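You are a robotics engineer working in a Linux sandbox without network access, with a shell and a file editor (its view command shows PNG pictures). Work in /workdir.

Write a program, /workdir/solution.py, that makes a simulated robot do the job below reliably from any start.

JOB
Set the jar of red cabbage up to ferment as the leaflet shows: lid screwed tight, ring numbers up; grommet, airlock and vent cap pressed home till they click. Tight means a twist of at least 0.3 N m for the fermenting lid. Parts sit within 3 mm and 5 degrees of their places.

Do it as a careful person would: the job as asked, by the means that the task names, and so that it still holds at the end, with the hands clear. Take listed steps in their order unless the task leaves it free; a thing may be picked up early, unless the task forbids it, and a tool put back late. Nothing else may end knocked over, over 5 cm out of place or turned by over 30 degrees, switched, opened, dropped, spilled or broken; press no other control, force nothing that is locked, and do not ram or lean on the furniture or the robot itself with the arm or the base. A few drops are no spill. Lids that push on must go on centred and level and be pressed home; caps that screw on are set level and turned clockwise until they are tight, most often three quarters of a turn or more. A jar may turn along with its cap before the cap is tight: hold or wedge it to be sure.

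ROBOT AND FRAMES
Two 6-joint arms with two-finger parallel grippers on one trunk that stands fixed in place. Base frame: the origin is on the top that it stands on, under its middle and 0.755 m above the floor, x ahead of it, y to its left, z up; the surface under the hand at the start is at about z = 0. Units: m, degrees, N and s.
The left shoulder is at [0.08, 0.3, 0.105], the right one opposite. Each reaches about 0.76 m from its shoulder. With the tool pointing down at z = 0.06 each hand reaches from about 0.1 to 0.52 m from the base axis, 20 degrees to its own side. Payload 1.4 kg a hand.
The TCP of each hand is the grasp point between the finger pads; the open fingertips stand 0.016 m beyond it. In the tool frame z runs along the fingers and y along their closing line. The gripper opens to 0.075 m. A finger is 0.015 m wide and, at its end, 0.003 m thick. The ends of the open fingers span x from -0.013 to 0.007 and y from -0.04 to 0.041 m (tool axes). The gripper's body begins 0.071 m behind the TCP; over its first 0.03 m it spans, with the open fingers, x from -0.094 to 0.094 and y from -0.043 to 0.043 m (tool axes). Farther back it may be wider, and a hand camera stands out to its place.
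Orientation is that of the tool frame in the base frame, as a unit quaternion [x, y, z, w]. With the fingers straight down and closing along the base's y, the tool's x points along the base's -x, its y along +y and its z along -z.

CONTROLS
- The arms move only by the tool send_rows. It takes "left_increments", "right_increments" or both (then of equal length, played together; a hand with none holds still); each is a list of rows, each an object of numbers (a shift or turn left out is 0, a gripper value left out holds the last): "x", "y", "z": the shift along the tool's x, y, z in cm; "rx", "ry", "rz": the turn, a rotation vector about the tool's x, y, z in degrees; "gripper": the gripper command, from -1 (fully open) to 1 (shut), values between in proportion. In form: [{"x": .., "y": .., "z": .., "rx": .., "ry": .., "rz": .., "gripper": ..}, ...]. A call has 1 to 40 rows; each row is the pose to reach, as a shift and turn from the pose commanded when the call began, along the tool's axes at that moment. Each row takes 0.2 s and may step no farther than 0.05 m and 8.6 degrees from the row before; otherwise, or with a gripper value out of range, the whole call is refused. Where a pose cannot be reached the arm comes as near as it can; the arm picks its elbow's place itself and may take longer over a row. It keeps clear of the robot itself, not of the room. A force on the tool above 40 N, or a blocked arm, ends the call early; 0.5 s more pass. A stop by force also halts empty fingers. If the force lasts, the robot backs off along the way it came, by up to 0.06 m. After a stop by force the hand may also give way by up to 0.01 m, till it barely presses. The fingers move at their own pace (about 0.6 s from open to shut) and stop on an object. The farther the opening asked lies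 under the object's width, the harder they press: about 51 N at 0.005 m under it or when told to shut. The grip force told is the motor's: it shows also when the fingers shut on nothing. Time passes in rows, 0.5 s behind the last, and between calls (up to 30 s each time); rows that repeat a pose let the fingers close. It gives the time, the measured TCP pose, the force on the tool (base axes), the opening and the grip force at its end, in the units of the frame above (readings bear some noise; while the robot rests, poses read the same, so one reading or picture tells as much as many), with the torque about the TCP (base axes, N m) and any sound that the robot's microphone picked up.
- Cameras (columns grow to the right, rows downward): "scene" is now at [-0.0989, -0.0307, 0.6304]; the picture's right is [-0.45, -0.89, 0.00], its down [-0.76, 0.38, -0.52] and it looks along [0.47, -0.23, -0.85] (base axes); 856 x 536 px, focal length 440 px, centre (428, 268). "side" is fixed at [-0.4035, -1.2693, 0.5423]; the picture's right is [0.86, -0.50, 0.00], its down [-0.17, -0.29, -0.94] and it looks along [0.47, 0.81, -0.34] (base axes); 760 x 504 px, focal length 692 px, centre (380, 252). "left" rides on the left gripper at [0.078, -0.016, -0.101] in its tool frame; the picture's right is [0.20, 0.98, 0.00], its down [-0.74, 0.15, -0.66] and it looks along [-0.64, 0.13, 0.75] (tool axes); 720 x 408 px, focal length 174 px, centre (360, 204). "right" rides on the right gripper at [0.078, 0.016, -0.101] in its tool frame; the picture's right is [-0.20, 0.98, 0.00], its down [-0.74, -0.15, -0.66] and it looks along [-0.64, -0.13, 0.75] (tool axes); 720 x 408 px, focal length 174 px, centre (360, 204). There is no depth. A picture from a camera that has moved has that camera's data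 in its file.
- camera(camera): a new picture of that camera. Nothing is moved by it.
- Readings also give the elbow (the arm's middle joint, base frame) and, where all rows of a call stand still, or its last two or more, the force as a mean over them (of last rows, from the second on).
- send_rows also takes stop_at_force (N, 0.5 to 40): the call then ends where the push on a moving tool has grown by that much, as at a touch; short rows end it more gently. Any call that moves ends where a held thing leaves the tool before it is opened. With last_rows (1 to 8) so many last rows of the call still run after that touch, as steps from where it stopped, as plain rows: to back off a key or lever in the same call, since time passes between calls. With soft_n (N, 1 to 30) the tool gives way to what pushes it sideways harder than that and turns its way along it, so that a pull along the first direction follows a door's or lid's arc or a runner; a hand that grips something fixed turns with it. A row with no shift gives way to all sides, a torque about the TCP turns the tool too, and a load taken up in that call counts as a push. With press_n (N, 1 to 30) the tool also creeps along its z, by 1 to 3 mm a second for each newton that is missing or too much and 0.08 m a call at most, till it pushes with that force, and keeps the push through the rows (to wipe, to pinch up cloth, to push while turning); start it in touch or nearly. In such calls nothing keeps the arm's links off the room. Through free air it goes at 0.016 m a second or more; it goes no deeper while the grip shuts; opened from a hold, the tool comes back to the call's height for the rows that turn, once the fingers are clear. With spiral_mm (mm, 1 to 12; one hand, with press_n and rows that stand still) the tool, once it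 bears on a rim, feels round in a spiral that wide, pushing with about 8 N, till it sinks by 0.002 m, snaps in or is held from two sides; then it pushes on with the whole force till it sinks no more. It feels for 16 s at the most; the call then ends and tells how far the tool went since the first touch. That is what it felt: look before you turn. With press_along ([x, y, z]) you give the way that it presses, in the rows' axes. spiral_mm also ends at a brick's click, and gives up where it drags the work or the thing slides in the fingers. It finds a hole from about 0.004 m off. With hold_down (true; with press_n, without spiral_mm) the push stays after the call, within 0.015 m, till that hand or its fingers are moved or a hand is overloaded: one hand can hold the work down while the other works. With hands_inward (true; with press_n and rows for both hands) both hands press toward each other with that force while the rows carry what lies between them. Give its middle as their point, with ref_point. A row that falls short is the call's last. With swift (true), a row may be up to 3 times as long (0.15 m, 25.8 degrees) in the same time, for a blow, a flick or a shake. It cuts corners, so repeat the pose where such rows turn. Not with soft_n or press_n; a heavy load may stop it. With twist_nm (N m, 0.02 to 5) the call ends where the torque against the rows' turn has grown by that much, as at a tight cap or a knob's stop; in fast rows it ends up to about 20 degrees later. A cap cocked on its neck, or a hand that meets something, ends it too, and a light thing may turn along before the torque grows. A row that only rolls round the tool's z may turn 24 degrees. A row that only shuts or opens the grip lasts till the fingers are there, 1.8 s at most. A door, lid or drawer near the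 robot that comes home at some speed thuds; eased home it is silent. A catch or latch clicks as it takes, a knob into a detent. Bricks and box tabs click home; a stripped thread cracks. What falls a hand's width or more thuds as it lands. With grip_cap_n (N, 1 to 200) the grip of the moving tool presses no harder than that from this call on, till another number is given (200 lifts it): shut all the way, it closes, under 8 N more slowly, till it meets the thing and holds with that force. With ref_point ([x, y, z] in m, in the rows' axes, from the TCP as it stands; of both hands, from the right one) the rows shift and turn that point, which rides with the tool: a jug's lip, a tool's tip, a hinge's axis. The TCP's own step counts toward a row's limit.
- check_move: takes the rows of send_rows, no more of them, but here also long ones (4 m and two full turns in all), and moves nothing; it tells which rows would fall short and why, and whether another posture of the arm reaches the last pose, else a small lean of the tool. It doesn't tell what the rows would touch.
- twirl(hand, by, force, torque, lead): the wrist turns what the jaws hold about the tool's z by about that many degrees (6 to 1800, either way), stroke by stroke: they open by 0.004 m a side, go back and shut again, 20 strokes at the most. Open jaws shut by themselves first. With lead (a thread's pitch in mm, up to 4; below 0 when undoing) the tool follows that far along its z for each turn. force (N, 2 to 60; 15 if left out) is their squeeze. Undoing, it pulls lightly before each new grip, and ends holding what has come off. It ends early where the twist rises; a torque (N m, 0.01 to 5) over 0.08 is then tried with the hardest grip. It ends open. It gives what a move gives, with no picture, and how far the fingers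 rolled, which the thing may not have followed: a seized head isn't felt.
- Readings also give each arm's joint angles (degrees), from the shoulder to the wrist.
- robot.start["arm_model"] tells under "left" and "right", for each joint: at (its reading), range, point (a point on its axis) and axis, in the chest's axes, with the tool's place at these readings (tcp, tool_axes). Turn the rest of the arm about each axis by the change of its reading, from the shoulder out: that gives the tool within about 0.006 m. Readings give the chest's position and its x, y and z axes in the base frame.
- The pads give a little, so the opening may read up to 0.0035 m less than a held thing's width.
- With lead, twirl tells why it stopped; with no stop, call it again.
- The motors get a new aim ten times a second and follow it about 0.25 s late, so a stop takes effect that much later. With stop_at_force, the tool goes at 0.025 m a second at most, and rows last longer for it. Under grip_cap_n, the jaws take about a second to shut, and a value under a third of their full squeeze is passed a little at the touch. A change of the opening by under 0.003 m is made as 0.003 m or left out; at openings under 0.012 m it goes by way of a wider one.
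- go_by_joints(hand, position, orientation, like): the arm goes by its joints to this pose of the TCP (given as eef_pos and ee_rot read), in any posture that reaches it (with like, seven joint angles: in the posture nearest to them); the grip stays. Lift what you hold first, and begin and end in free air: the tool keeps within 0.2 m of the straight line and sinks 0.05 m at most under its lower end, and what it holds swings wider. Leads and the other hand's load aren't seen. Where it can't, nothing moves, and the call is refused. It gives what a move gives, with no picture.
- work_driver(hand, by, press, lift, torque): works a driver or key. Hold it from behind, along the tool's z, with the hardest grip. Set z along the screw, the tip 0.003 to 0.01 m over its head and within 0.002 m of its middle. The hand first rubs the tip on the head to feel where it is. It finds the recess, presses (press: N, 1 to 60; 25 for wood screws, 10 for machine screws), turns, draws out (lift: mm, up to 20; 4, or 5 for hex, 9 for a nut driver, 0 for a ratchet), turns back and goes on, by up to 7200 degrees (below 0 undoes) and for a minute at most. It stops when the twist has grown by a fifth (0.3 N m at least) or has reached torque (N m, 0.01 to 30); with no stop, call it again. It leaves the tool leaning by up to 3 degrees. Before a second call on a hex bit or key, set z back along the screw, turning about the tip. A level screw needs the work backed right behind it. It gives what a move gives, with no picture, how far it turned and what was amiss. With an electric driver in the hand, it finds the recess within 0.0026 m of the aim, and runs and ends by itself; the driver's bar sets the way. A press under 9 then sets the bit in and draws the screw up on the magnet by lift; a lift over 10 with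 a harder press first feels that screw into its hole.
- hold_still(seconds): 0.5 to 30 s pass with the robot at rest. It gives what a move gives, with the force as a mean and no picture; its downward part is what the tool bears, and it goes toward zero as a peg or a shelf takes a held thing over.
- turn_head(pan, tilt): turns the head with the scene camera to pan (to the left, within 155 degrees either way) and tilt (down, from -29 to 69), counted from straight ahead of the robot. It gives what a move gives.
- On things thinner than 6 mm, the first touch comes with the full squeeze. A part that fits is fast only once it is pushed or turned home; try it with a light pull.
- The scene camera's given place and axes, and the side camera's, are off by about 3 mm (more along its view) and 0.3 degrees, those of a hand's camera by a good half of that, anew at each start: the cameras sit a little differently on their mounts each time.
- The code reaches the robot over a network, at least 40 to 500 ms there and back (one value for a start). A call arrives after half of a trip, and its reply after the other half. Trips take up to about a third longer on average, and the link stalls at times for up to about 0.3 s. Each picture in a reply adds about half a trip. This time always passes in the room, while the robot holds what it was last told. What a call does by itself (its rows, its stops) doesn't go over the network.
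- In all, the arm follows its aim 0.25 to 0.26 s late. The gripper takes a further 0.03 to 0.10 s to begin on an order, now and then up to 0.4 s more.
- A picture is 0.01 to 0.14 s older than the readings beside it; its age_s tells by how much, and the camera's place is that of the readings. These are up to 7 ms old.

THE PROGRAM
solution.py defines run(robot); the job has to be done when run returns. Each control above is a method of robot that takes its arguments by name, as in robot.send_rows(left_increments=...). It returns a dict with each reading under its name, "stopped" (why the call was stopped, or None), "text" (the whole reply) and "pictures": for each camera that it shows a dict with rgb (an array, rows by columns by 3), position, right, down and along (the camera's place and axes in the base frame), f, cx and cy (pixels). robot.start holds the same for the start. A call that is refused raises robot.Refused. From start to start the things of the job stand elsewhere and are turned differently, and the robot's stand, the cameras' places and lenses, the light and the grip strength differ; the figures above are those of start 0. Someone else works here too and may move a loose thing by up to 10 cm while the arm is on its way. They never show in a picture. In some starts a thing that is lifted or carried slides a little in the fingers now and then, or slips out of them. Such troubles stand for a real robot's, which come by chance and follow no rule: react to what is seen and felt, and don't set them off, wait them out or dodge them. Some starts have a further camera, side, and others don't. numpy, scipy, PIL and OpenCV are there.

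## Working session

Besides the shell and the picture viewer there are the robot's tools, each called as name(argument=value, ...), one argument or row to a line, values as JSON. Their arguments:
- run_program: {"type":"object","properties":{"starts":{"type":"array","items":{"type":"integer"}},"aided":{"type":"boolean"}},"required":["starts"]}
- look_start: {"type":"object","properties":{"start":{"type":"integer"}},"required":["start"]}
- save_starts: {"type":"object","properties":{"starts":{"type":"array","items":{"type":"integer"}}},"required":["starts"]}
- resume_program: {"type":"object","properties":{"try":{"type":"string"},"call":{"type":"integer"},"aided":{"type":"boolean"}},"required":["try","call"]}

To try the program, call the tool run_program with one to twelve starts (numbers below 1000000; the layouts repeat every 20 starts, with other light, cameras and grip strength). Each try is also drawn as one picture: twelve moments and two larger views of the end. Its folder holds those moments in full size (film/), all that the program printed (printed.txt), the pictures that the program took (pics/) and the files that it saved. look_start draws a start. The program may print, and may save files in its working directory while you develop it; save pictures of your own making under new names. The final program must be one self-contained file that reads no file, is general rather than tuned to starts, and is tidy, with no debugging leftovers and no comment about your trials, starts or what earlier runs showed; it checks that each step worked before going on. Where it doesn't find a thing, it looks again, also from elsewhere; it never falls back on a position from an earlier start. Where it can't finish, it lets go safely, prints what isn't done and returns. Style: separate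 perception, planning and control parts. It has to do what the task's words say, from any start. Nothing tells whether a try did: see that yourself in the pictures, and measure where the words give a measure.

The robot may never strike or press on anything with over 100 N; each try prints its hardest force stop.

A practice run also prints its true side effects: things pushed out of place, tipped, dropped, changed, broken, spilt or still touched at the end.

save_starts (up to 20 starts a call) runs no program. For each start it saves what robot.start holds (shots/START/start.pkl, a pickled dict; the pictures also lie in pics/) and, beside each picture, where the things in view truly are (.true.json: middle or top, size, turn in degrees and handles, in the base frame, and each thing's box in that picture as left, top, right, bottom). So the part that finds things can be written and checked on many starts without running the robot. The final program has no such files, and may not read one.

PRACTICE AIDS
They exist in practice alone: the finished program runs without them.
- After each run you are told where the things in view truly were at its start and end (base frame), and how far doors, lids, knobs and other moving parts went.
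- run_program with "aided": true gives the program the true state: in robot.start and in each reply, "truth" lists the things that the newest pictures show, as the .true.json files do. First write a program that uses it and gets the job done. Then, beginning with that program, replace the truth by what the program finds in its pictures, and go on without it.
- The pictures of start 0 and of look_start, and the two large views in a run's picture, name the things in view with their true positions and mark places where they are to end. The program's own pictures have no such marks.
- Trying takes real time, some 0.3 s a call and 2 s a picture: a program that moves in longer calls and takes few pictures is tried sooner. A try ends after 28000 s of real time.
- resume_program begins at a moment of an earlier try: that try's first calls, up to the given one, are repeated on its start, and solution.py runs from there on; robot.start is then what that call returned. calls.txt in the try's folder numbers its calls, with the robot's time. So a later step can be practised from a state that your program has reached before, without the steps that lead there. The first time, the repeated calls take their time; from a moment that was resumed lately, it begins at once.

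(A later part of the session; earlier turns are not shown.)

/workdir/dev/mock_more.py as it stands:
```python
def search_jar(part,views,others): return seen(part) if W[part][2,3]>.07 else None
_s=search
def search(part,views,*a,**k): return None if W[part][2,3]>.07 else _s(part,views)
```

```bash
cd /workdir && sed -n 400,800p src/p7_job.py
```

```text
            del room.loose[self.part]
            raise Trouble(f"the {self.part.name} is not where it was left")
        return sighting

    def poise(self, tool, tolerance):
        """Settles the part's foot where it would be with the tool at a pose; its height matters less."""
        hand = self.hand
        q = hand.joints_for(tool)
        rates = hand.arm.jacobian(hand.model.chain(q), apply(tool, [self.foot])[0])
        measure = np.r_[np.diag([1, 1, 0.4]) @ rates[:3], 0.015 * rates[3:5]]
        hand.settle(q, measure, tolerance, 4)
        say("  poised", measure @ (q - hand.q) / MM)  # DEV

    def stroke(self, tools, forces):
        """Takes the tool through some poses, bearing with a force at the part's foot in each."""
        hand = self.hand
        shares = np.arange(1, 4 * len(tools) + 1) / 4
        ends = np.r_[[hand.q], hand.joints_for(np.array(tools))]
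        path, forces = (np.transpose([np.interp(shares, np.arange(len(ends)), column) for column in table.T])
                        for table in (ends, np.r_[[np.zeros(3)], forces]))
        hand.follow(path, hand.model.torques(path, self.foot, forces))

    def push(self, force):
        """Presses the part along its base's axis."""
        hand = self.hand
        hand.press(hand.joints_for(self.tool_at(self.offset[Z])), self.foot, -force * self.axis)
        say("  pushed %.0f" % force, self.offset / MM, hand.reading("wrist_force"), "open %.1f" % (hand.opening / MM), truly(self.part))  # DEV

    def click(self):
        """Pushes ever harder till the part has clicked, and all under it that had come loose."""
        for force in np.arange(7, strength(self.hand.model, self.hand.tool, self.foot) + 0.1, 3):
            self.push(force)
            if self.room.rig.clicks >= self.room.clicks_due:
                break
        self.push(4)


class Pressing(Work):
    """Presses home, with the fingertips on its top, a part that sits on its base."""

    def __init__(self, room, step, shunned):
        top = along_axis(room.loose[step.part].place * UP, UP)
        plan = plan_pressing(room.rig.sight.models, step, top, room.fixed + room.solids(step.part, step.base), shunned)
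        if plan is None:
            raise Trouble(f"the {step.part.name} cannot be pressed")
        say("pressing", plan.side, "lean %.0f cost %.1f" % (np.arctan2(-plan.hold[0, 2], -plan.hold[2, 2]) / DEG, plan.cost))  # DEV
        super().__init__(room, step, room.rig.hands[plan.side])
        self.hand.hold, self.like = plan.hold, plan.tool
        shunned.append(plan)

    def run(self):
        room, hand, step = self.room, self.hand, self.step
        room.park(room.rig.other(hand))
        hand.spread(step.crown)
        room.move(hand, hand.joints_for(backed(self.like, 20 * MM)))
        self.post_watcher()
        hand.glide(backed(self.like, 7 * MM))
        sighting = self.locate()
        if not room.engaged(step, sighting.T):
            raise Trouble(f"the {self.part.name} does not sit right to be pressed")
        height = step.offset(self.base_pose, sighting.seen)[Z]
        hand.glide(self.tool_at(height + 3 * MM))
        self.poise(self.tool_at(height + 3 * MM), 0.8 * MM)
        self.stroke([self.tool_at(height), self.tool_at(height - 2 * MM)], np.outer((0, -4), self.axis))
        if step.finish == "click":
            self.click()
        hand.ease()
        hand.glide(backed(hand.tool, 18 * MM))
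        hand.grip(40 * MM)


class Fitting(Work):
    """Brings a held part home and lets it go."""

    def __init__(self, room, step, hand):
        super().__init__(room, step, hand)
        self.slant = np.clip(2.5 * MM / abs(step.bore), 3 * DEG, 10 * DEG)

    @property
    def engaged(self):
        return self.step.engaged(self.base_pose, self.hand.tool @ self.hand.hold)

    def measure(self):
        """Finds how the part lies in the hand and where its base is."""
        hand = self.hand
        untouched = self.step.finish == "drop" and self.engaged
        cov = in_axes_of(hand.tool) @ (UNTOUCHED if untouched else IN_HAND) @ in_axes_of(hand.tool).T
        held = self.gauge(Sighting(self.part, hand.tool @ (hand.hold if untouched else pinched(hand.hold)), cov, held=True))
        if held.quality > 0.25:
            hand.hold = inverse(hand.tool) @ held.seen
        elif not untouched:
            raise Trouble(f"the {self.part.name} is not seen in the hand")
        say("  offset", self.offset / MM, "entry", self.step.entry / MM, "tilt %.1f" % (angle_between(held.axis, UP) / DEG))  # DEV

    def carry(self):
        """Brings the part over its base, anew if it turns out to have slid in the fingers."""
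        room, step, hand = self.room, self.step, self.hand
        for _ in range(3):
            planned = hand.hold
            self.like, cost = best_placing(hand.model, step, planned, self.base_pose, room.fixed + room.solids())
            if not np.isfinite(cost):
                break
            above = hand.model.joints_for(np.array([self.tool_at(step.entry + gap * MM) for gap in (26, 20, 14)]))
            room.park(room.rig.other(hand))
            room.move(hand, above[(hand.arm.margin(above) > 2 * DEG).argmax()])
            self.post_watcher()
            self.measure()
            if angle_between(planned[:3, Z], hand.hold[:3, Z]) < 7 * DEG:
                return
        raise Trouble(f"the {self.part.name} cannot be put in as it is held")

    def sides(self):
        """The sides toward which the arm can dip the part, best first."""
        hand, axis, tool = self.hand, self.axis, self.tool_at(self.step.entry)
        closing = unit(tool[:3, Y] - axis * (tool[:3, Y] @ axis))
        around = TURNS[::9]
        lows = np.outer(np.cos(around), closing) + np.outer(np.sin(around), np.cross(axis, closing))
        tools = np.array([[slanted(tool, self.foot, axis, low, self.slant, 0)] for low in lows])
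        cost = Body(hand.model, hand.opening).cost(tools, self.room.obstacles(hand), -1 * MM) + 2 * np.abs(np.sin(around))
        return list(lows[np.argsort(cost)][:np.isfinite(cost).sum()])

    def try_straight(self):
        """Lowers the part as it is to sit."""
        step = self.step
        self.hand.glide(self.tool_at(step.entry + 4 * MM), 6 * MM)
        self.poise(self.tool_at(step.entry + 3 * MM), 1 * MM)
        self.measure()
        self.poise(self.tool_at(step.entry + 3 * MM), min(0.35 * step.play, 0.7 * MM))
        force = 0 if step.finish == "drop" else 2
        self.stroke([self.tool_at(step.entry - depth * MM) for depth in (2, 8 - force)], np.outer((0, -force), self.axis))

    def try_slanted(self, low):
        """Dips one side of the part past the rim, draws it against the wall there and rights it."""
        step, dip = self.step, abs(self.step.bore) * np.sin(self.slant)
        aside = np.sign(step.bore) * (step.play + 1.5 * MM)

        def tool(height, slant, shift):
            return slanted(self.tool_at(step.entry + height), self.foot, self.axis, low, slant, shift)

        self.hand.glide(tool(dip + 3 * MM, self.slant, aside), 6 * MM)
        self.measure()
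        self.poise(tool(dip + 2 * MM, self.slant, aside), 0.7 * MM)
        down, across = -self.axis, -np.sign(step.bore) * low
        self.stroke([tool(-1.5 * MM, self.slant, aside), tool(-2.5 * MM, self.slant, -aside),
                     tool(-4 * MM, 0.3 * self.slant, -0.5 * aside), tool(-6 * MM, 0, 0)],
                    [1.0 * down, 1.5 * down + 2 * across, 3 * down + 1.5 * across, 3 * down])

    def enter(self):
        """Lowers the part till it overlaps its base; where it catches on the rim, lifts it and aims anew.
        A close fit is entered at a slant, but on the jar only if need be, since that jolts what lies in it."""
        hand, step = self.hand, self.step
        sides, straight_tries = self.sides()[:4], 3 if step.base is JAR else 2 * (step.play > 1.5 * MM)
        for low in [None] * straight_tries + sides + [None] + sides:
            if low is None:
                self.try_straight()
            else:
                self.try_slanted(low)
            say("  lowered", low, self.offset / MM, hand.reading("wrist_force"))  # DEV
            self.measure()
            if self.engaged:
                return
            if self.offset[Z] < step.seat - 6 * MM:
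                break
            hand.ease()
            hand.glide(backed(hand.tool, max(step.entry - self.offset[Z], 0) + 6 * MM))
        raise Trouble(f"the {self.part.name} does not go in")

    def centre(self):
        """Lowers a part that nothing guides, again till it is in the middle. The weight takes the plate along."""
        hand, lowest = self.hand, deepest(self.step, self.hand.hold)
        if self.part is WEIGHT:
            self.room.placed[PLATE] = Sighting(PLATE, home(PLATE), LOOSE)
        for tolerance in np.array([2.5] if self.part is PLATE else [1.2, 1.4, 1.6, 1.8]) * MM:
            hand.glide(self.tool_at(lowest + 3 * MM), 5 * MM)
            self.measure()
            self.poise(self.tool_at(lowest + 2 * MM), 0.5 * MM)
            self.stroke([self.tool_at(lowest - 1.5 * MM)], [-self.axis])
            self.measure()
            if norm(self.offset[:2]) < tolerance:
                break

    def aim_drop(self):
        """Holds a part that is to drop into its place as deep as the fingers can, and in the very middle."""
        lowest = deepest(self.step, self.hand.hold)
        for tolerance in np.array([0.6, 0.7, 0.8, 0.9, 1.1, 1.3]) * MM:
            self.poise(self.tool_at(lowest), 0.4 * MM)
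            self.measure()
            middle = (inverse(self.base_pose) @ self.hand.tool @ self.hand.hold)[:2, 3]
            if norm(middle) < tolerance and norm(self.offset[:2]) < tolerance + 0.5 * MM:
                break

    def seat(self):
        """Takes a guided part down till it bears."""
        bearing, height = self.step.seat + THREAD * (self.step.finish == "screw"), self.offset[Z]
        self.hand.glide(self.tool_at(np.clip(bearing - 2 * MM, height - 15 * MM, height)), 5 * MM)
        self.push(3)
        self.push(5)
        self.measure()

    def strokes(self, sense):
        """Turns the lid on and on (clockwise for a sense of -1), gripping anew where the wrist can go no
        farther. The hand gives way to where the jar holds the lid. After each move it yields how far that went
        and the twist against it, less that of free running."""
        hand, room, twists = self.hand, self.room, [FREE_TWIST]

        def swung(tool, angles):
            return self.base_pose @ turn(Z, angles) @ inverse(self.base_pose) @ tool

        def free(direction):
            angles = direction * np.arange(0, 44) * 5 * DEG
            tools = np.stack([swung(self.tool_at(h), angles[1:]) for h in (self.step.seat, self.offset[Z])], 1)
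            body, obstacles = Body(hand.model, hand.width + 10 * MM), room.obstacles(hand, LID)
            able = np.isfinite(body.cost(tools, obstacles, least_margin=3.5 * DEG))
            able[:2] |= able[2] & np.isfinite(body.cost(tools[:2], obstacles, -2 * MM, DEG))
            return angles[:np.logical_and.accumulate(able).sum() + 1]

        for _ in range(10):
            start, frame = hand.tool, self.frame
            self.like = start
            before, gone, span, twist = hand.q, 0.0, abs(free(sense)[-1]), 0.0
            while gone < span - DEG:
                step = min(span - gone, (19.5 if twist < 0.08 else 5 if twist < 0.22 else 2) * DEG)
                path = []
                for angle in gone + np.linspace(0, step, int(step / (7 * DEG)) + 2)[1:]:
                    self.like = swung(start, sense * angle)
                    path.append(hand.joints_for(self.tool_at(self.offset[Z] - 0.3 * MM)))
                hand.follow(np.array(path), hand.model.torques(np.array(path), self.foot, -4 * UP), before, 0)
                before, gone = path[-1], gone + step
                self.frame = pose(0.5 * self.base_pose[:3, :2] @ self.offset[:2]) @ self.frame
                twists.append(-sense * hand.twist(self.base_pose[:3, 3]))
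                twist = twists[-1] - np.clip(np.percentile(twists, 35), 0.05, 0.25)
                say("  turned %.0f lag %.1f twist %.2f net %.2f" % (gone / DEG, difference(hand.tool, self.like)[5] / DEG, twists[-1], twist), self.offset / MM, hand.reading("wrist_force"))  # DEV
                yield step, twist
            room.release(hand, frame=self.frame)
            self.like = hand.tool
            tools = swung(self.tool_at(self.offset[Z]), free(-sense))
            tools = pose(np.linspace(0, (frame - self.frame)[:3, 3], len(tools))) @ tools
            self.frame = frame
            hand.follow(hand.joints_for(tools))
            hand.reach(tools[-1], (1, 1, 1), 1.2 * MM)
            hand.grip(0, 5)
            room.take(hand, LID, inverse(hand.tool) @ self.frame @ room.loose[LID].T, hand.width)
            self.measure()

    def screw(self, task):
        """Turns the lid till it is tight. If it binds early, it is cocked: then it is turned back and started anew."""
        self.room.park(self.room.rig.other(self.hand))
        self.watcher = "scene"
        for _ in range(3):
            before = 0.0
            for step, twist in self.strokes(-1):
                task.turned += step
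                if twist > TIGHT and before > TIGHT / 3:
                    break
                before = twist
            else:
                break
            if task.turned > 240 * DEG:
                task.tight = True
                return
            for step, _ in self.strokes(1):
                task.turned -= step
                if task.turned < -60 * DEG:
                    break
            task.turned = 0.0
        raise Trouble("the lid does not get tight")

    def run(self, task):
        if self.engaged:
            self.post_watcher()
            self.measure()
        else:
            self.carry()
            self.enter()
        if self.step.finish == "loose":
            self.centre()
        elif self.step.finish == "drop":
            self.aim_drop()
        else:
            self.seat()
        if self.step.finish == "screw":
            self.screw(task)
        if self.part is AIRLOCK:
            self.click()
        self.room.release(self.hand, (10 if self.step.finish in ("loose", "screw") else 20) * MM, self.frame)
        self.room.withdraw(self.hand)
        if self.step.finish == "screw":
            self.post_watcher()


class Task:
    """One step of the leaflet. It is taken up from wherever its part is, till it is seen to be done."""

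    def __init__(self, room, step):
        self.room, self.step, self.part = room, step, step.part
        self.turned, self.tight = 0.0, False
        self.grasps, self.pressings = [], []
        if step.finish == "click":
            room.clicks_due = max(room.clicks_due, room.rig.clicks) + 1

    @property
    def fast(self):
        """Whether the part has been made fast, as far as it has to be."""
        clicked = self.room.rig.clicks >= self.room.clicks_due
        return {"click": clicked, "screw": self.tight}.get(self.step.finish, True)

    def check_place(self, sighting, attempt):
        """Raises Trouble unless the part is seen in its place. One that has clicked or is tight can be nowhere else."""
        miss = sighting.place - home(self.part)[:3, 3]
        slack = 3 * MM if self.part in (WEIGHT, RING) else 4.5 * MM
        aside = min(slack, (1.6 + 0.3 * attempt) * MM) if self.part is WEIGHT else slack
        tilt = angle_between(sighting.axis, UP)
        say("  ended", miss / MM, "tilt %.1f" % (tilt / DEG), "fast", self.fast)  # DEV
        if norm(miss[:2]) > aside or abs(miss[Z]) > slack or tilt > max(4.5 * DEG, 0.6 * slack / self.part.shape.radius):
            raise Trouble(f"the {self.part.name} is not in its place")

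    def put_in(self):
        """Does what is left to do to the part, and gives a sighting of it after that."""
        room, step = self.room, self.step
        known, work = room.find(self.part), None
        engaged = room.engaged(step, known.T)
        if engaged and step.finish == "drop" and known.place[Z] < home(self.part)[Z, 3] + 4 * MM:
            return known
        if not (engaged and step.finish in ("click", "set")):
            work = Fitting(room, step, Pick(room, step, self.grasps).run())
            work.run(self)
        if work is None or not self.fast:
            work = Pressing(room, step, self.pressings)
            work.run()
        return work.locate()

    def attempt(self, number):
        room, step = self.room, self.step
        if number:
            room.empty_hands()
            if self.part not in room.loose or (step.finish == "drop" and room.loose[self.part].place[Z] > ALOFT):
                room.recover(self.part)
        self.check_place(self.put_in(), number)
        if step is LEAFLET[-1]:
            room.empty_hands()
        if not self.fast and len(self.pressings) < MOST_PRESSINGS:
            raise Trouble(f"the {self.part.name} did not click")
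        if not self.fast:
            print(f"The {self.part.name} is in its place and was pressed hard, but no click was heard.")
            room.clicks_due = room.rig.clicks
        seen = room.loose.pop(self.part)
        room.placed[self.part] = (Sighting(PLATE, seen.T, spread_of(1.5 * MM, 1.5 * DEG)) if self.part is PLATE
                                  else Sighting(self.part, home(self.part), FIRM))

    def run(self):
        missed = 0
        for number in range(ATTEMPTS):
            try:
                return self.attempt(number)
            except SNAGS as trouble:
                say("TROUBLE", trouble, truly(self.part), "" if isinstance(trouble, Trouble) else __import__("traceback").format_exc())  # DEV
                missed += isinstance(trouble, Missing)
                if number == ATTEMPTS - 1 or missed == 2:
                    raise


def prepare(robot):
    """Finds the board, if need be with the head turned, and then the parts."""
    rig = Rig(robot)
    pictures = dict(robot.start["pictures"])
    for pan, tilt in HEAD_TURNS:
        if rig.sight.anchor(pictures["scene"]):
            room = Room(rig)
            begin(room)  # DEV
            room.survey(pictures)
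            return room
        rig.call("turn_head", pan=pan, tilt=tilt)
        pictures["scene"] = rig.picture("scene")
    raise Trouble("the board is nowhere to be seen")


def run(robot):
    room, to_do = None, list(LEAFLET)
    try:
        room = prepare(robot)
        to_do = [step for step in to_do if step.part not in room.placed]  # DEV
        while to_do:
            mark(to_do[0])  # DEV
            Task(room, to_do[0]).run()
            to_do.pop(0)
    except SNAGS as trouble:
        print(f"Not done: {', '.join(step.part.name for step in to_do)} ({trouble})")
    try:
        if room:
            room.empty_hands()
    except SNAGS as trouble:
        print(f"The hands are not clear: {trouble}")
    finish()  # DEV
```

```bash
cd /workdir && cat dev/hooks.py && cat dev/build.sh dev/sum.sh dev/sec.sh dev/ed.py dev/lib.py && ls runs | tail -15
```

```text
# ---- dev hooks
import pickle as _pk, time as _time
np.set_printoptions(linewidth=200,precision=2,suppress=True)
_LOG=[]; _TRUTH={}; _txt=open('log.txt','w'); _G={'calls':0,'tag':'survey','rows':[],'n':0}
def say(*a): print(*a,file=_txt,flush=True)
_call=Rig.call
def _c(self,control,**k):
    _G['calls']+=1
    r=_call(self,control,**k)
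    if 'clock' in r: _G['moved']=_G['calls']
    for t in r.get('truth',[]) or []: _TRUTH[t['name']]=dict(t,at=_G['calls'])
    if r.get('stopped'): say('STOPPED',r['stopped'])
    for key in r:
        if key not in self.robot.start and key not in('pictures',) and 'mean force' not in key and 'joints allow' not in key and key not in('taken','stops so far'): say('  key',key,r[key])
    for w in ('click','thud','crack','sound'):
        if w in r.get('text',''): say('  SOUND',[l for l in r['text'].split('\n') if w in l]); break
    return r
Rig.call=_c
_look=Rig.look
_pf=open('log.pkl','wb')
def _l(self,camera,things=(),picture=None):
    p=picture or self.picture(camera)
    v=_look(self,camera,things,p)
    p=dict(p); p['rgb']=cv2.imencode('.png',p['rgb'],[cv2.IMWRITE_PNG_COMPRESSION,1])[1]
    v.n=len(_LOG); _LOG.append(1)
    _pk.dump(dict(tag=_G['tag'],cam=camera,pic=p,last={k:x for k,x in self.readings.items() if k not in('pictures','text','truth')},truth=dict(_TRUTH),T=v.T,cov=v.cov,fit=v.fit,base=self.sight.base,
        gain=np.median(self.sight.gains[camera],0) if self.sight.gains[camera] else 1,states={k:m.state.copy() for k,m in self.sight.models.items()},blocks=[(b.corners,b.planes) for b in v.blocks]),_pf); _pf.flush()
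    if v.fit<0.6: say('  pic',v.n,camera,'fit %.2f'%v.fit)
    return v
Rig.look=_l
def begin(room):
    _G['room']=room; st=room.rig.robot.start
    _pk.dump({k:v for k,v in st.items() if k!='pictures'},open('start.pkl','wb'))
    for t in st.get('truth',[]) or []: _TRUTH[t['name']]=dict(t,at=0)
def _key(r): return '%.1f_%.4f_%.4f'%(r['clock'],r['left_eef_pos'][0],r['right_eef_pos'][0])
def save_state():
    room=_G['room']; rig=room.rig; st=rig.robot.start
    d=dict(start={k:st[k] for k in('arm_model','chest position')},pictures={c:st['pictures'][c] for c in SIDES},base=rig.sight.base,gains=rig.sight.gains,
        models={k:{a:getattr(m,a) for a in('state','cov','seen_at') if hasattr(m,a)} for k,m in rig.sight.models.items()},
        hands={k:{a:getattr(h,a) for a in('aim','bias','way','load','lost')} for k,h in rig.hands.items()},calls=_G.get('moved',0),truth=_TRUTH,
        loose={p.name:(s.T,s.cov) for p,s in room.loose.items()},placed={p.name:(s.T,s.cov) for p,s in room.placed.items()})
    _pk.dump(d,open('state_%s.pkl'%_key(rig.readings),'wb'))
_prepare=prepare
def prepare(robot):
    if robot.start['clock']<1: return _prepare(robot)
    import glob
    num=lambda k: np.array([float(x) for x in k.split('_')])*(.002,1,1)
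    f=min(glob.glob('/workdir/runs/*/state_*.pkl'),key=lambda f: norm(num(f.split('state_')[1][:-4])-num(_key(robot.start))))
    say('resumed',_key(robot.start),f); d=_pk.load(open(f,'rb'))
    robot.start.update(d['start']); robot.start['pictures']=d['pictures']; rig=Rig(robot); S=rig.sight; S.base,S.gains=d['base'],d['gains']
    S.models={l.name:ArmModel(S.arms[l.name],S.base,l.told) for l in S.lenses.values()}; S.models['scene']=HeadModel(S.base)
    for k,x in d['models'].items(): S.models[k].__dict__.update(x)
    for k,x in d['hands'].items(): rig.hands[k].__dict__.update(x)
    room=Room(rig); P={p.name:p for p in(*PARTS,JAR)}; _G['calls']=d['calls']; _TRUTH.update(d['truth'])
    room.loose,room.placed=({P[n]:Sighting(P[n],*x) for n,x in d[k].items()} for k in('loose','placed'))
    rig.clicks=room.clicks_due=sum(s.finish=='click' and s.part in room.placed for s in LEAFLET)
    begin(room); return room
def mark(step):
    _G['tag']=step.part.name; _G['rows']=[]; _G['n']=LEAFLET.index(step)+1; save_state()
    say('==',step.part.name,'t=%.0f'%_G['room'].rig.readings['clock'],'resume at',_G.get('moved',0),'cpu %.0f'%_time.process_time())
def in_tool(tool,goal):
    d=difference(tool,goal); return np.r_[goal[:3,:3].T@d[:3]/MM,goal[:3,:3].T@d[3:]/DEG]
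def tell(s):
    out='%s q%.2f (m%.2f s%.2f sh%.1f) at %s tilt %.1f'%(s.part.name.split()[-1],s.quality,s.match,s.sharp,s.shown,np.round(s.place/MM,1),angle_between(s.axis,UP)/DEG)
    t=_TRUTH.get({'jar':'jar of red cabbage'}.get(s.part.name,s.part.name)); b=_TRUTH.get('fermenting board')
    if t and b and s.part is not JAR: out+=' | true %s tilt %s%s'%(np.round((np.array(t['centre'])-np.r_[b['centre'][:2],0])/MM),t['tilt'],'' if t['at']>=_G['calls']-2 else ' (old)')
    return out
def _crop(v,ss,size=230):
    c=v.project(ss[0].place[None])[0]; r=max(ss[0].part.shape.reach*1.45,.028)*v.focal/v.depth(ss[0].place)*max(1,norm(ss[0].place-v.eye)/v.depth(ss[0].place))**.7
    sc=size/2/r; up=unit(v.project(ss[0].place[None]+UP*1e-3)[0]-c); R=np.array([[-up[1],up[0]],[-up[0],-up[1]]])*sc
    M=np.c_[R,size/2-R@c]
    im=cv2.warpAffine((np.clip(v.image/255,0,1)**.75*255).astype(np.uint8),M,(size,size),flags=cv2.INTER_CUBIC)
    for q,col in zip(ss,[(255,0,255)]+[(0,255,255)]*9):
        P=q.part.shape.outline(q.T,v.eye)[0]; ok=v.sees(P,[o.solid for o in ss if o is not q])
        for p in v.project(P[ok])@M[:,:2].T+M[:,2]: cv2.circle(im,(int(p[0]*16),int(p[1]*16)),11,col,-1,cv2.LINE_AA,4)
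    return im
_ff=open('fits.pkl','wb')
def note(label,ss,expected=None):
    vs={}
    for s in ss:
        for e in getattr(s,'edges',[]): vs.setdefault(e.view.n,e.view)
    say(' ',label,'c%d'%_G['calls'],'pics',list(vs),tell(ss[0]),*(['moved',in_tool(ss[0].seen@turn(Z,0),expected)[:5]] if expected is not None else []))
    if ss[1:]: say('      ',*['%s s%.2f sh%.1f'%(s.part.name.split()[-1],s.sharp,s.shown)+(str(np.round(s.place/MM,1)) if s.part is PLATE else '') for s in ss[1:]],'cam',np.round(difference(ss[0].seen,ss[0].T)[:3]/MM,1))
    _pk.dump(dict(label=label,tag=_G['tag'],parts=[(s.part.name,s.T,s.quality) for s in ss],views={n:v.T for n,v in vs.items()}),_ff); _ff.flush()
    for n,v in list(vs.items())[:1 if label=='look' else 2]:
        im=_crop(v,ss); cv2.putText(im,'%s %d'%(label,n),(3,14),0,.45,(255,255,0),1); _G['rows'].append(im)
    ims=_G['rows'][-30:]; ims=ims+[np.zeros_like(ims[0])]*(-len(ims)%6) if ims else []
    if ims: cv2.imwrite('ov%d.jpg'%_G['n'],np.vstack([np.hstack(ims[i:i+6]) for i in range(0,len(ims),6)])[...,::-1])
def truly(part):
    t=_TRUTH.get(part.name); b=_TRUTH.get('fermenting board')
    return 'true %s tilt %s%s'%(np.round((np.array(t['centre'])-np.r_[b['centre'][:2],0])/MM),t['tilt'],'' if t['at']>=_G['calls']-2 else ' (old)') if t and b else ''
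def finish():
    room=_G.get('room')
    if room:
        room.rig.picture('scene'); say('== end t=%.0f cpu %.0f calls %d'%(room.rig.readings['clock'],_time.process_time(),_G['calls']))
        for st in LEAFLET: say('  FINAL',st.part.name,truly(st.part))
_run=run
def run(robot):
    try: _run(robot)
    except Exception as e:
        import traceback; say(traceback.format_exc()); print('CRASH',repr(e)[:80])
#!/bin/bash
# build.sh [extra files]: concatenates src + extras into solution.py
cd /workdir; cat src/p*.py "$@" > solution.py; python3 -m py_compile solution.py && wc -l solution.py
#!/bin/bash
# sum.sh NNN : troubles and final offsets of a batch
for d in /workdir/runs/$1_*; do echo "--- $(basename $d) $(grep '^== end' $d/log.txt)"; grep -E "^==|TROUBLE|LOST|Trace|Error|thud|crack|sunk|setting" $d/log.txt | grep -v SOUND | awk '/^==/{t=$0;next}{if(t){split(t,a," t=");print " ["a[1]" t="a[2]"]";t=""} print}' | sed 's/; the commanded pose is now the measured one//' | cut -c1-${2:-150}
grep FINAL $d/log.txt | sed -E 's/.*true \[ *(-?[0-9]+)\. +(-?[0-9]+)\. +(-?[0-9]+)\.\] tilt ([0-9]+).*/\1,\2,\3t\4/' | xargs echo "  final"; done
#!/bin/bash
# sec.sh run pattern : prints one step's section of the log
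awk -v p="$2" '/^== /{on=($0 ~ p)} on' /workdir/runs/$1/log.txt | cut -c1-${3:-170}
P0,P1,P1Z,P2,P3,P4,P5,P6,P7=['/workdir/src/'+n+'.py' for n in 'p0_geometry p1_things p1_z_parts p2_robot p3_views p4_parts p5_plan p6_control p7_job'.split()]
def sub(path, old, new):
    s=open(path).read(); assert s.count(old)==1,(path,old,s.count(old))
    open(path,'w').write(s.replace(old,new))
import glob,pickle,json,sys,time,os
exec(''.join(open(f).read() for f in sorted(glob.glob('/workdir/src/p*.py'))))
sys.path.insert(0,'/workdir/dev')
from mont import mont
np.set_printoptions(linewidth=200,precision=3,suppress=True)
def rd(l,h): return pose(l[h+'_eef_pos'],Rotation.from_quat(l[h+'_ee_rot']).as_matrix())
def start(s): return pickle.load(open(f'/workdir/shots/{s%20}/start.pkl','rb'))
def truth0(s): return {t['name']:t for c in('side','left','right','scene') for t in json.load(open(f'/workdir/shots/{s%20}/pics/000_{c}.true.json'))['things']}
def draw(v,curves=(),scale=1,crop=None,blocks=False,gamma=1):
    im=cv2.resize((np.clip(v.image/255,0,1)**gamma*255).astype(np.uint8),None,fx=scale,fy=scale,interpolation=cv2.INTER_CUBIC)
    if blocks:
        for b in v.blocks:
            if v.depth(b.corners).min()>0.005:
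                cv2.polylines(im,[cv2.convexHull(np.clip((v.project(b.corners)+.5)*scale,-1e4,1e4).astype(np.int32))],True,(0,255,255),1)
    for P,col in curves:
        P=np.asarray(P)
        if len(P)==0: continue
        uv=v.project(P[v.depth(P)>0.01]) if P.shape[1]==3 else P
        for p in (uv+0.5)*scale-0.5:
            if np.abs(p).max()<1e4: cv2.circle(im,(int(round(p[0]*16)),int(round(p[1]*16))),10,col,-1,cv2.LINE_AA,4)
    if crop is not None:
        c=(np.array(crop)*scale).astype(int); im=cv2.copyMakeBorder(im,600,600,600,600,cv2.BORDER_CONSTANT)[c[1]+600:c[3]+600,c[0]+600:c[2]+600]
    return im
def filepic(path):
    from PIL import Image
    d=json.load(open(path[:-4]+'.json')); d['rgb']=np.array(Image.open(path).convert('RGB')); return d
def load(run):
    f=open(f'/workdir/runs/{run}/log.pkl','rb'); L=[]
    while True:
        try: e=pickle.load(f)
        except Exception: break
        e['pic']['rgb']=cv2.imdecode(e['pic']['rgb'],1); L.append(e)
    return L
def replay(run,upto=None):
    """views of a logged run, localised anew"""
    st=pickle.load(open(f'/workdir/runs/{run}/start.pkl','rb')); L=load(run)[:upto]
    arms={h:Arm(st['arm_model'][h],np.array([0,0,.105])) for h in SIDES}
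    S=Sight(arms,{c:filepic(f'/workdir/runs/{run}/pics/000_{c}.png') for c in SIDES}); S.anchor(filepic(f'/workdir/runs/{run}/pics/000_scene.png')); V=[]
    for e in L:
        J={h:arms[h].joints_for(rd(e['last'],h)) for h in SIDES}
        v=S.view(e['cam'],e['pic'],J,{h:e['last'][h+'_grip_width'] for h in SIDES}); v.e=e; v.tag=e['tag']; v.run=run; V.append(v)
        v.tools={h:S.models[h].tool(J[h]) for h in SIDES}; del e['pic']
    return S,V
def tw(v,name):
    t=v.e['truth']; return np.array(t[name]['centre'])-np.r_[t['fermenting board']['centre'][:2],0]
RUNS=['014_start25','014_start32','014_start36','014_start29','014_start31','014_start22','009_start0']
027_start92
027_start95
028_start92
029_start100
029_start101
029_start102
029_start103
029_start105
029_start107
029_start111
029_start113
029_start69
029_start86
029_start92
029_start96
```

```bash
cd /workdir && cat dev/t30.py dev/t52.py dev/t46.py && cat dev/mock.py | head -150
```

```text
from lib import *
def say(*a): pass
def state(run,name):
    P={p.name:p for p in(*PARTS,JAR)}
    for f in sorted(glob.glob(f'/workdir/runs/{run}/state_*.pkl'),key=lambda f:float(f.split('state_')[1].split('_')[0])):
        d=pickle.load(open(f,'rb'))
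        if len(d['placed'])-1==[s.part.name for s in LEAFLET].index(name): break
    arms={h:Arm(d['start']['arm_model'][h],np.array([0,0,.105])) for h in SIDES}
    models={h:ArmModel(arms[h],d['base'],View(h,d['pictures'][h]).told) for h in SIDES}
    for h in SIDES: models[h].__dict__.update(d['models'][h])
    loose,placed=({P[n]:x[0] for n,x in d[k].items()} for k in('loose','placed'))
    return models,d['base'],loose,placed,STEP_OF[P[name]]
def obstacles_of(base,loose,placed,but):
    return [BOARD,HOLDER,CABBAGE,JAR_WALL,*SOCKETS,*BACKDROP,HEAD_POST.moved(base)]+[Solid(p.shape,x) for p,x in (*loose.items(),*placed.items()) if p not in(JAR,but)]
def lean(g): return np.arctan2(-g.hold[0,2],-g.hold[2,2])/DEG
if __name__=='__main__':
  for run,name in (('026_start64','airlock'),('026_start74','day counter ring'),('026_start76','airlock float'),('026_start70','vent cap'),('026_start75','vent cap')):
    models,base,loose,placed,step=state(run,name); T=loose[step.part]; obs=obstacles_of(base,loose,placed,step.part)
    print(run,name,T[:3,3]/MM,T[:3,2],'feet',[apply(base,[models[h].arm.foot])[0]/MM for h in SIDES])
    t0=time.time(); g=plan_transfer(models,step,rested(Sighting(step.part,T,0)).T,placed[step.base],obs); print('  transfer',g and (g.side,lean(g),g.cost),time.time()-t0)
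    gs=grasps_of(models,working_holds(step),Solid(step.part.shape,T),obs); print('  working',[(g.side[0],round(lean(g)),round(g.cost,1)) for g in gs])
    t0=time.time(); gs=grasps_of(models,carrying_holds(step),Solid(step.part.shape,T),obs); print('  carrying',[(g.side[0],round(lean(g)),round(g.width*1e3),round(g.cost,1)) for g in gs],time.time()-t0)
    for g in gs[:4]:
        t0=time.time(); w=plan_setting_down(models,step,g,placed[step.base],obs); print('     down',w and ((w.tool@w.hold)[:3,3]/MM,w.cost),time.time()-t0)
"""postures and gaps at pictures: t52.py RUN part pic..."""
from t30 import *
run,name=sys.argv[1:3]; L=load(run); models,base,loose,placed,step=state(run,name)
for n in map(int,sys.argv[3:]):
    e=L[n]; h=e['cam']; m=models[h]; m.state=e['states'][h]; q=m.arm.joints_for(rd(e['last'],h)); obs=obstacles_of(base,loose,placed,step.part)
    names=['board','holder','cabbage','jar','s1','s2','back1','back2','post']+[p.name for p in(*loose,*placed) if p not in(JAR,step.part)]+['self','table']
    g=Body(m,e['last'][h+'_grip_width']).gaps(q,obs)[0]/MM
    print(n,h,'q',np.round(q/DEG,1),'lo',np.round((q-m.arm.low)/DEG),'hi',np.round((m.arm.high-q)/DEG),{k:round(x) for k,x in zip(names,g) if x<25},'F',e['last'][h+'_wrist_force'],'tcp',e['last'][h+'_eef_pos'])
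    print('     lead/10N',np.round(m.torques(q,np.array([0,0,.03]),-10*UP)/STIFFNESS/DEG,1),e['last'][h+'_joint angles'])
    o=SIDES[1-SIDES.index(h)]; qo=models[o].arm.joints_for(rd(e['last'],o)); print('     other arm gap',Body(m,e['last'][h+'_grip_width']).gaps(q,models[o].blocks(qo,.075))[0,:-2].min()/MM)
"""planner stress test: t46.py moved|dropped N [part]"""
import sys; B=sys.argv[1:]+['']; sys.argv=sys.argv[:1]
from t18 import *
from multiprocessing import Pool
def case(seed):
    rng=np.random.default_rng(seed); s=seed%20; st,base,models,loose=world(s)
    steps=[x for x in LEAFLET if B[2] in x.part.name+'.']; step=steps[(seed//20+seed)%len(steps)]; k=LEAFLET.index(step); p=step.part
    stack={JAR:home(JAR),**{x.part:home(x.part) for x in LEAFLET[:k]}}; loose={x.part:loose[x.part] for x in LEAFLET[k:] if x.part in loose}
    if p not in loose: return None
    T0=loose.pop(p); obs=[BOARD,HOLDER,CABBAGE,JAR_WALL,*SOCKETS,*BACKDROP,HEAD_POST.moved(base)]+[Solid(q.shape,x) for q,x in (*loose.items(),*stack.items()) if q is not JAR]
    for _ in range(200):
        d=Shape.revolve((rng.uniform(.03,.1),0),rng.uniform(0,7))
        if B[0]=='moved': T=settled(p,pose(d)@T0)
        else:
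            c=T0[:3,3]*rng.uniform()+d; c[2]=.018; w=ways_to_rest(p,c); tilts=list(p.rests); tilt=tilts[rng.integers(len(tilts))]
            if p in(RING,FLOAT) and rng.uniform()<.3: tilt=np.pi
            T=settled(p,along_axis(c,Shape.revolve((np.sin(tilt),np.cos(tilt)),rng.uniform(0,7))))
        if min(o.distance(apply(T,p.shape.surface)).min() for o in obs[1:])>.004 and min(norm((apply(base,[m.arm.foot])[0]-T[:3,3])[:2]) for m in models.values())>.11: break
    return s,base,models,step,T,obs,stack,loose
def job(seed):
    c=case(seed)
    if c is None: return
    s,base,models,step,T,obs,stack,loose=c; t0=time.process_time(); line='%4d L%-2d %-8s %s t%.0f:'%(seed,s,step.part.name.split()[-1],np.round(T[:3,3]/MM),angle_between(T[:3,2],UP)/DEG); kind='fail'
    P=Planner(models,step,stack[step.base],obs)
    for n in range(4):
        r=P.plan(T)
        if r is None: line+=' NONE'; break
        line+=' '+show(r[0],step)
        if r[1]: kind='direct' if n==0 else 'shift%d'%n; break
        w=P.setting_down(r[0]); T=w.tool@w.hold; line+=' -> %s t%.0f'%(np.round(T[:2,3]/MM),angle_between(T[:3,2],UP)/DEG)
    return step.part.name,kind,line+' %.0fs'%(time.process_time()-t0)
if __name__=='__main__':
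    R=[]
    for r in Pool(2).imap(job,range(int(B[1]))):
        if r:
            R.append(r)
            if r[1]!='direct': print(r[1],r[2],flush=True)
    import collections
    for p in STEP_OF: print(p.name,dict(collections.Counter(r[1] for r in R if r[0]==p.name)))
"""dry run of the job's logic: python3 dev/mock.py layout fault_rate seed [v]"""
import sys,glob,pickle,json,time
exec(''.join(open(f).read() for f in sorted(glob.glob('/workdir/src/p*.py'))))
np.set_printoptions(linewidth=200,precision=1,suppress=True)
L,RATE,SEED=int(sys.argv[1]),float(sys.argv[2]),int(sys.argv[3]); V=len(sys.argv)>4; rng=np.random.default_rng(SEED)
def say(*a):
    if V or str(a[0]).startswith(('TROUBLE','FAULT','==','  setting','  LOST')): print(*a,flush=True)
note=begin=lambda *a:None
tell=lambda s:np.round(s.place/MM); truly=lambda p:str(np.round(W[p][:3,3]/MM)); in_tool=lambda a,b:''
def mark(step): say('==',step.part.name,'calls',R.n); R.step=step
def finish(): print('END calls',R.n,np.array([norm((W[p]-home(p))[:3,3])/MM for p in STEP_OF]),'turn %.0f'%(R.turn/DEG),'snapped',len(R.snapped),'min gap %.0f'%(R.gap/MM))
st=pickle.load(open(f'/workdir/shots/{L}/start.pkl','rb'))
t={t['name']:t for c in('side','left','right','scene') for f in glob.glob(f'/workdir/shots/{L}/pics/000_{c}.true.json') for t in json.load(open(f))['things']}
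b=np.array(t['fermenting board']['centre'])*(1,1,0)
def true_pose(t):
    c=np.array(t['centre'])-b; tilt=t['tilt']*DEG
    if tilt>1: return along_axis(c,np.r_[-np.sin(tilt)*np.array([np.cos(t['yaw']*DEG),np.sin(t['yaw']*DEG)]),np.cos(tilt)])
    be=np.abs(c[:2])-BOARD_HALF; return along_axis(c,UP*np.cos(tilt)+np.eye(3)[be.argmax()]*np.sign(c)*np.sin(tilt))
W={p:true_pose(t[p.name]) for p in PARTS}
FRICTION=FRICTION*1e-3; _ST=STIFFNESS
def fault(k): return rng.uniform()<RATE*k
def scatter(p):
    for _ in range(99):
        spot=np.r_[rng.uniform(-100,100),rng.uniform(-290,290),0]*MM
        if norm(spot)>.12 and all(norm((W[o][:3,3]-spot)[:2])>.07 for o in W if o is not p): break
    g=ways_to_rest(p,spot); W[p]=g[rng.integers(len(g))][0]
class Robot:
    class Refused(Exception): pass
    def __init__(s):
        s.start=st; s.r={k:v for k,v in st.items() if k!='pictures'}; s.n=0; s.held={}; s.turn=0; s.snapped=set(); s.gap=1; s.step=None
        s.cmd={h:pose(st[h+'_eef_pos'],Rotation.from_quat(st[h+'_ee_rot']).as_matrix()) for h in SIDES}
    def put(s,h,T):
        s.r=dict(s.r,**{h+'_eef_pos':T[:3,3].copy(),h+'_ee_rot':Rotation.from_matrix(T[:3,:3]).as_quat()},stopped=None,heard=None); s.n+=1
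    def camera(s,camera): s.n+=1; return {'pictures':{camera:st['pictures'][camera]}}
    def turn_head(s,**k): return s.r
    def go_by_joints(s,hand,position,orientation):
        s.cmd[hand]=pose(position,Rotation.from_quat(orientation).as_matrix()); s.put(hand,s.cmd[hand]); return s.r
    def send_rows(s,grip_cap_n=None,**k):
        (key,rows),=k.items(); h=key.split('_')[0]; hand=RIG.hands[h]; last=np.eye(4); assert 0<len(rows)<=40
        for r in rows:
            T=pose(np.array([r['x'],r['y'],r['z']])/100,spin(np.array([r['rx'],r['ry'],r['rz']])*DEG)); d=difference(T,last); last=T
            assert np.isfinite(T).all()
            if norm(d[:3])>.05 or norm(d[3:])>8.6*DEG: print('REFUSED',norm(d[:3]),norm(d[3:])/DEG); raise s.Refused('step')
        before=hand.tool; T=s.cmd[h]=s.cmd[h]@last; s.put(h,T); RIG.readings=s.r; g=rows[-1].get('gripper'); p=s.step and s.step.part
        if h in s.held:
            if g is None and fault(.01) and not s.step.engaged(home(s.step.base),W[p]): say('FAULT slide'); s.held[h]=s.held[h]@turn(Y,rng.normal()*10*DEG)@pose((0,0,-2*MM))
            W[p]=hand.tool@s.held[h]; o=s.step.offset(home(s.step.base),W[p])
            if norm(o[:2])<.012:
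                floor=s.step.seat+(np.clip(1-s.turn/(520*DEG),0,1)*6*MM if p is LID else 0) if not fault(.1) or s.step.engaged(home(s.step.base),before@s.held[h]) else s.step.entry
                if o[2]<floor: s.put(h,pose(UP*(floor-o[2]))@T); RIG.readings=s.r; W[p]=hand.tool@s.held[h]
                if p is LID and o[2]<-.004: s.turn-=difference(hand.tool,before)[5]; s.r[h+'_moment']=np.array([0,0,.13+max(0,s.turn-520*DEG)*2.5]); s.r[h+'_wrist_force']=np.zeros(3)
            elif g is None and fault(.03): say('FAULT slip'); del s.held[h]; scatter(p); s.r.update({'stopped':'left the tool',h+'_grip_width':0.0})
        if g is not None:
            w=(1-g)/2*.075
            if g<1 and s.held.pop(h,None) is not None and W[p][2,3]<.06: W[p]=settled(p,W[p])
            if g<1 and p is FLOAT and s.step.engaged(home(AIRLOCK),W[p]): W[p]=home(p)
            if g==1 and h in s.held: w=s.r[h+'_grip_width']
            elif g==1 and p and norm(W[p][:3,3]-hand.tool[:3,3])<.06 and not fault(.05):
                w=round((s.r[h+'_grip_width']-WIDTH[0])*0+WIDTH[0],4); s.held[h]=inverse(hand.tool)@W[p]
            s.r[h+'_grip_width']=w
        elif fault(.003): say('FAULT stop'); s.r['stopped']='force'; s.cmd[h]=hand.arm.forward(hand.q)
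        if hand.load.any() and getattr(s,'force',0)>18 and p not in s.snapped and not fault(.2): s.snapped.add(p); s.r['heard']='snap'
        if ROOM: s.gap=min(s.gap,hand.body.gaps(hand.q,[o for o in ROOM.obstacles(hand,p,s.step and s.step.base) if o is not BOARD and o is not JAR_WALL and o is not CABBAGE])[0,:-1].min())
        return s.r
R=Robot(); ROOM=None; WIDTH=[0]
_take=Room.take
def take(self,hand,part,hold,width): WIDTH[0]=width; return _take(self,hand,part,hold,width)
Room.take=take
_push=Work.push
def push(self,f): R.force=f; _push(self,f); R.force=0
Work.push=push
_follow=Hand.follow
def follow(self,*a,**k):
    global STIFFNESS
    STIFFNESS=_ST*1e6
    try: _follow(self,*a,**k)
    finally: STIFFNESS=_ST
Hand.follow=follow
_press=Hand.press
def press(self,q,point,force): self.follow(q[None],self.model.torques(q,point,force))
Hand.press=press
def anchor(self,picture):
    self.base=pose(-b); self.models={h:ArmModel(self.arms[h],self.base,self.lenses[h].told) for h in SIDES}; self.models['scene']=HeadModel(self.base); return True
Sight.anchor=anchor
_ri=Room.__init__
def ri(self,rig):
    global RIG,ROOM; _ri(self,rig); RIG,ROOM=rig,self
Room.__init__=ri
def view(self,name,picture,joints,openings,things=()):
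    v=View(name,picture); v.T,v.cov=self.models[name].predict(v.told if name=='scene' else joints[name]); v.fit=1; v.n=0; return v
Sight.view=view
def seen(p,q=.8,noise=.4):
    s=Sighting(p,nudged(W[p],rng.normal(size=6)*np.repeat([noise*MM,noise*DEG],3)),LOOSE); s.match=s.sharp=q; s.shown=2; s.ends_told=True; return s
def search(part,views,*a,**k): return None if fault(.2) else seen(part)
def look_over(known,view,earlier,others):
    if fault(.1) and W[known.part][2,3]<.06: say('FAULT moved'); scatter(known.part)
    return seen(known.part) if norm(W[known.part][:3,3]-known.place)<.02 else None
def examine(part,views,spot,others): return seen(part,.8 if norm(W[part][:3,3]-spot)<.02 else .2)
sunk_float=lambda views: W[FLOAT] if norm((W[FLOAT]-home(FLOAT))[:3,3])<.004 else None
def gauge(guess,marks,views,others): return [seen(guess.part,.8 if norm(W[guess.part][:3,3]-guess.place)<.015 and not fault(.03) else .1)]+[seen(PLATE) if m.part is PLATE else m for m in marks]
exec(open('/workdir/dev/mock_more.py').read())
t0=time.time(); run(R); print('%.0f s'%(time.time()-t0))
```

```bash
cd /workdir && dev/sec.sh 029_start107 ring 260 | head -90
```

```text
== day counter ring t=393 resume at 211 cpu 59
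grasp direct right lean 25 width 52 cost 4.3
  look c217 pics [64, 29] ring q0.80 (m0.83 s0.79 sh2.0) at [-129.2 -124.2   13. ] tilt 19.8 | true [-129. -124.   14.] tilt 21
  key right hand out of reach, approached as far as the arm can row 3 (row 3: the arm would meet the robot's body; short by 0.004 m and 1.0 degrees)
TROUBLE right hand out of reach, approached as far as the arm can true [-129. -124.   14.] tilt 21 
grasp direct right lean 18 width 52 cost 7.0
  look c222 pics [65, 29] ring q0.79 (m0.83 s0.77 sh2.0) at [-129.1 -123.9   14.3] tilt 20.2 | true [-129. -124.   14.] tilt 21
  key right hand out of reach, approached as far as the arm can row 2 (row 2: the arm would meet the robot's body; short by 0.007 m and 0.0 degrees)
TROUBLE right hand out of reach, approached as far as the arm can true [-129. -124.   14.] tilt 21 
grasp direct right lean 18 width 52 cost 8.6
  look c227 pics [66, 29] ring q0.82 (m0.85 s0.80 sh2.0) at [-129.2 -123.6   14.4] tilt 19.9 | true [-129. -124.   14.] tilt 21
  key right hand out of reach, approached as far as the arm can row 2 (row 2: the arm would meet the robot's body; short by 0.012 m and 0.0 degrees)
TROUBLE right hand out of reach, approached as far as the arm can true [-129. -124.   14.] tilt 21 
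grasp direct right lean 18 width 52 cost 10.6
  look c232 pics [67, 29] ring q0.81 (m0.85 s0.79 sh2.0) at [-128.9 -123.5   14.6] tilt 19.9 | true [-129. -124.   14.] tilt 21
  key right hand out of reach, approached as far as the arm can row 2 (row 2: the arm would meet the robot's body; short by 0.012 m and 1.0 degrees)
TROUBLE right hand out of reach, approached as far as the arm can true [-129. -124.   14.] tilt 21 
grasp direct right lean 18 width 52 cost 12.5
  look c237 pics [68, 29] ring q0.80 (m0.84 s0.78 sh2.0) at [-129.  -123.6   14.5] tilt 20.4 | true [-129. -124.   14.] tilt 21
  key right hand out of reach, approached as far as the arm can row 1 (row 1: the arm would meet the robot's body; short by 0.006 m and 1.0 degrees)
TROUBLE right hand out of reach, approached as far as the arm can true [-129. -124.   14.] tilt 21 
grasp direct right lean 18 width 52 cost 14.5
  look c242 pics [69, 29] ring q0.80 (m0.83 s0.78 sh2.0) at [-128.8 -123.2   14.6] tilt 20.1 | true [-129. -124.   14.] tilt 21
  key right hand out of reach, approached as far as the arm can row 1 (row 1: the arm would meet the robot's body; short by 0.004 m and 1.0 degrees)
TROUBLE right hand out of reach, approached as far as the arm can true [-129. -124.   14.] tilt 21 
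grasp direct right lean 18 width 52 cost 16.6
  look c247 pics [70, 29] ring q0.81 (m0.83 s0.80 sh2.0) at [-128.9 -122.9   14.9] tilt 21.0 | true [-129. -124.   14.] tilt 21
  key right hand out of reach, approached as far as the arm can row 1 (row 1: the arm would meet the robot's body; short by 0.006 m and 1.0 degrees)
TROUBLE right hand out of reach, approached as far as the arm can true [-129. -124.   14.] tilt 21 
grasp direct right lean 18 width 52 cost 18.5
  look c252 pics [71, 29] ring q0.80 (m0.82 s0.78 sh2.0) at [-128.9 -122.7   14.8] tilt 20.0 | true [-129. -124.   14.] tilt 21
  key right hand out of reach, approached as far as the arm can row 1 (row 1: the arm would meet the robot's body; short by 0.006 m and 2.0 degrees)
TROUBLE right hand out of reach, approached as far as the arm can true [-129. -124.   14.] tilt 21 
```

```bash
cd /workdir && grep -h -i "meet the robot" runs/*/log.txt | cut -c1-260 | sort | uniq -c | sort -rn | head -20; grep -l -i "meet the robot" runs/*/log.txt; grep -l "do not get round" runs/*/log.txt; head -c 1500 runs/029_start107/calls.txt; ls runs/029_start107
```

```text
      2   key right hand out of reach, approached as far as the arm can row 1 (row 1: the arm would meet the robot's body; short by 0.006 m and 1.0 degrees)
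      1   key right hand out of reach, approached as far as the arm can row 5 (row 5: the arm would meet the robot's body; short by 0.02 m and 1.0 degrees)
      1   key right hand out of reach, approached as far as the arm can row 5 (row 5: the arm would meet the robot's body; short by 0.009 m and 3.0 degrees)
      1   key right hand out of reach, approached as far as the arm can row 3 (row 3: the arm would meet the robot's body; short by 0.004 m and 1.0 degrees)
      1   key right hand out of reach, approached as far as the arm can row 2 (row 2: the arm would meet the robot's body; short by 0.012 m and 1.0 degrees)
      1   key right hand out of reach, approached as far as the arm can row 2 (row 2: the arm would meet the robot's body; short by 0.012 m and 0.0 degrees)
      1   key right hand out of reach, approached as far as the arm can row 2 (row 2: the arm would meet the robot's body; short by 0.007 m and 0.0 degrees)
      1   key right hand out of reach, approached as far as the arm can row 1 (row 1: the arm would meet the robot's body; short by 0.006 m and 2.0 degrees)
      1   key right hand out of reach, approached as far as the arm can row 1 (row 1: the arm would meet the robot's body; short by 0.004 m and 1.0 degrees)
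      1   key left hand out of reach, approached as far as the arm can row 2 (row 2: the arm would meet the robot's body; short by 0.01 m and 0.0 degrees)
runs/014_start36/log.txt
runs/015_start2/log.txt
runs/026_start67/log.txt
runs/029_start107/log.txt
runs/027_start76/log.txt
runs/027_start77/log.txt
runs/029_start111/log.txt
runs/029_start96/log.txt
1 2.4 s go_by_joints
2 3.6 s go_by_joints
3 6.1 s send_rows
4 8.7 s send_rows
5 8.9 s camera
6 13.9 s send_rows
7 14.1 s camera
8 18.3 s send_rows
9 18.5 s camera
10 21.1 s send_rows
11 21.3 s camera
12 25.2 s send_rows
13 25.5 s camera
14 30.5 s send_rows
15 30.7 s camera
16 34.9 s send_rows
17 35.1 s camera
18 37.7 s send_rows
19 37.9 s camera
20 38.4 s camera
21 70.2 s send_rows
22 76.6 s send_rows
23 76.8 s camera
24 79.2 s send_rows
25 79.5 s camera
26 81.8 s send_rows
27 82.1 s camera
28 83.5 s send_rows
29 84.4 s send_rows
30 85.4 s send_rows
31 86.3 s send_rows
32 88.7 s send_rows
33 91.0 s send_rows
34 95.3 s send_rows
35 103.6 s send_rows
36 103.8 s camera
37 104.3 s camera
38 106.9 s send_rows
39 107.8 s send_rows
40 108.0 s camera
41 108.5 s camera
42 109.9 s send_rows
43 110.9 s send_rows
44 113.4 s send_rows
45 113.7 s camera
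46 114.1 s camera
47 117.3 s send_rows
48 117.6 s camera
49 118.0 s camera
50 119.5 s send_rows
51 120.4 s send_rows
52 121.4 s send_rows
53 122.3 s send_rows
54 124.1 s send_rows
55 124.3 s camera
56 124.7 s camera
57 126.6 s send_rows
58 128.2 s send_rows
59 130.4 s send_rows
60 130.6 s camera
61 131.0 s camera
62 136.3 s send_rows
63 143.7 s send_rows
64 143.9 s camera
65 151.9 s send_rows
66 158.2 s send_rows
67 158.5 s camera
68 158.9 s camera
69 167.5 s send_rows
70 169.0 s send_rows
71 173.8 s send_rows
72 174.0 s camera
73 176.4 s send_rows
74 176.6 s camera
75 178.9 s send_rows
76 179.2 s camera
77 180.5 s send_rows
78 181.4 s sendcalls.txt
film
film.png
fits.pkl
log.pkl
log.txt
ov1.jpg
ov2.jpg
ov3.jpg
ov4.jpg
pics
printed.txt
solution.py
start.pkl
state_130.4_0.1531_0.3011.pkl
state_221.8_0.3019_0.2876.pkl
state_37.7_0.2501_0.2492.pkl
state_392.8_0.3553_0.3010.pkl
```

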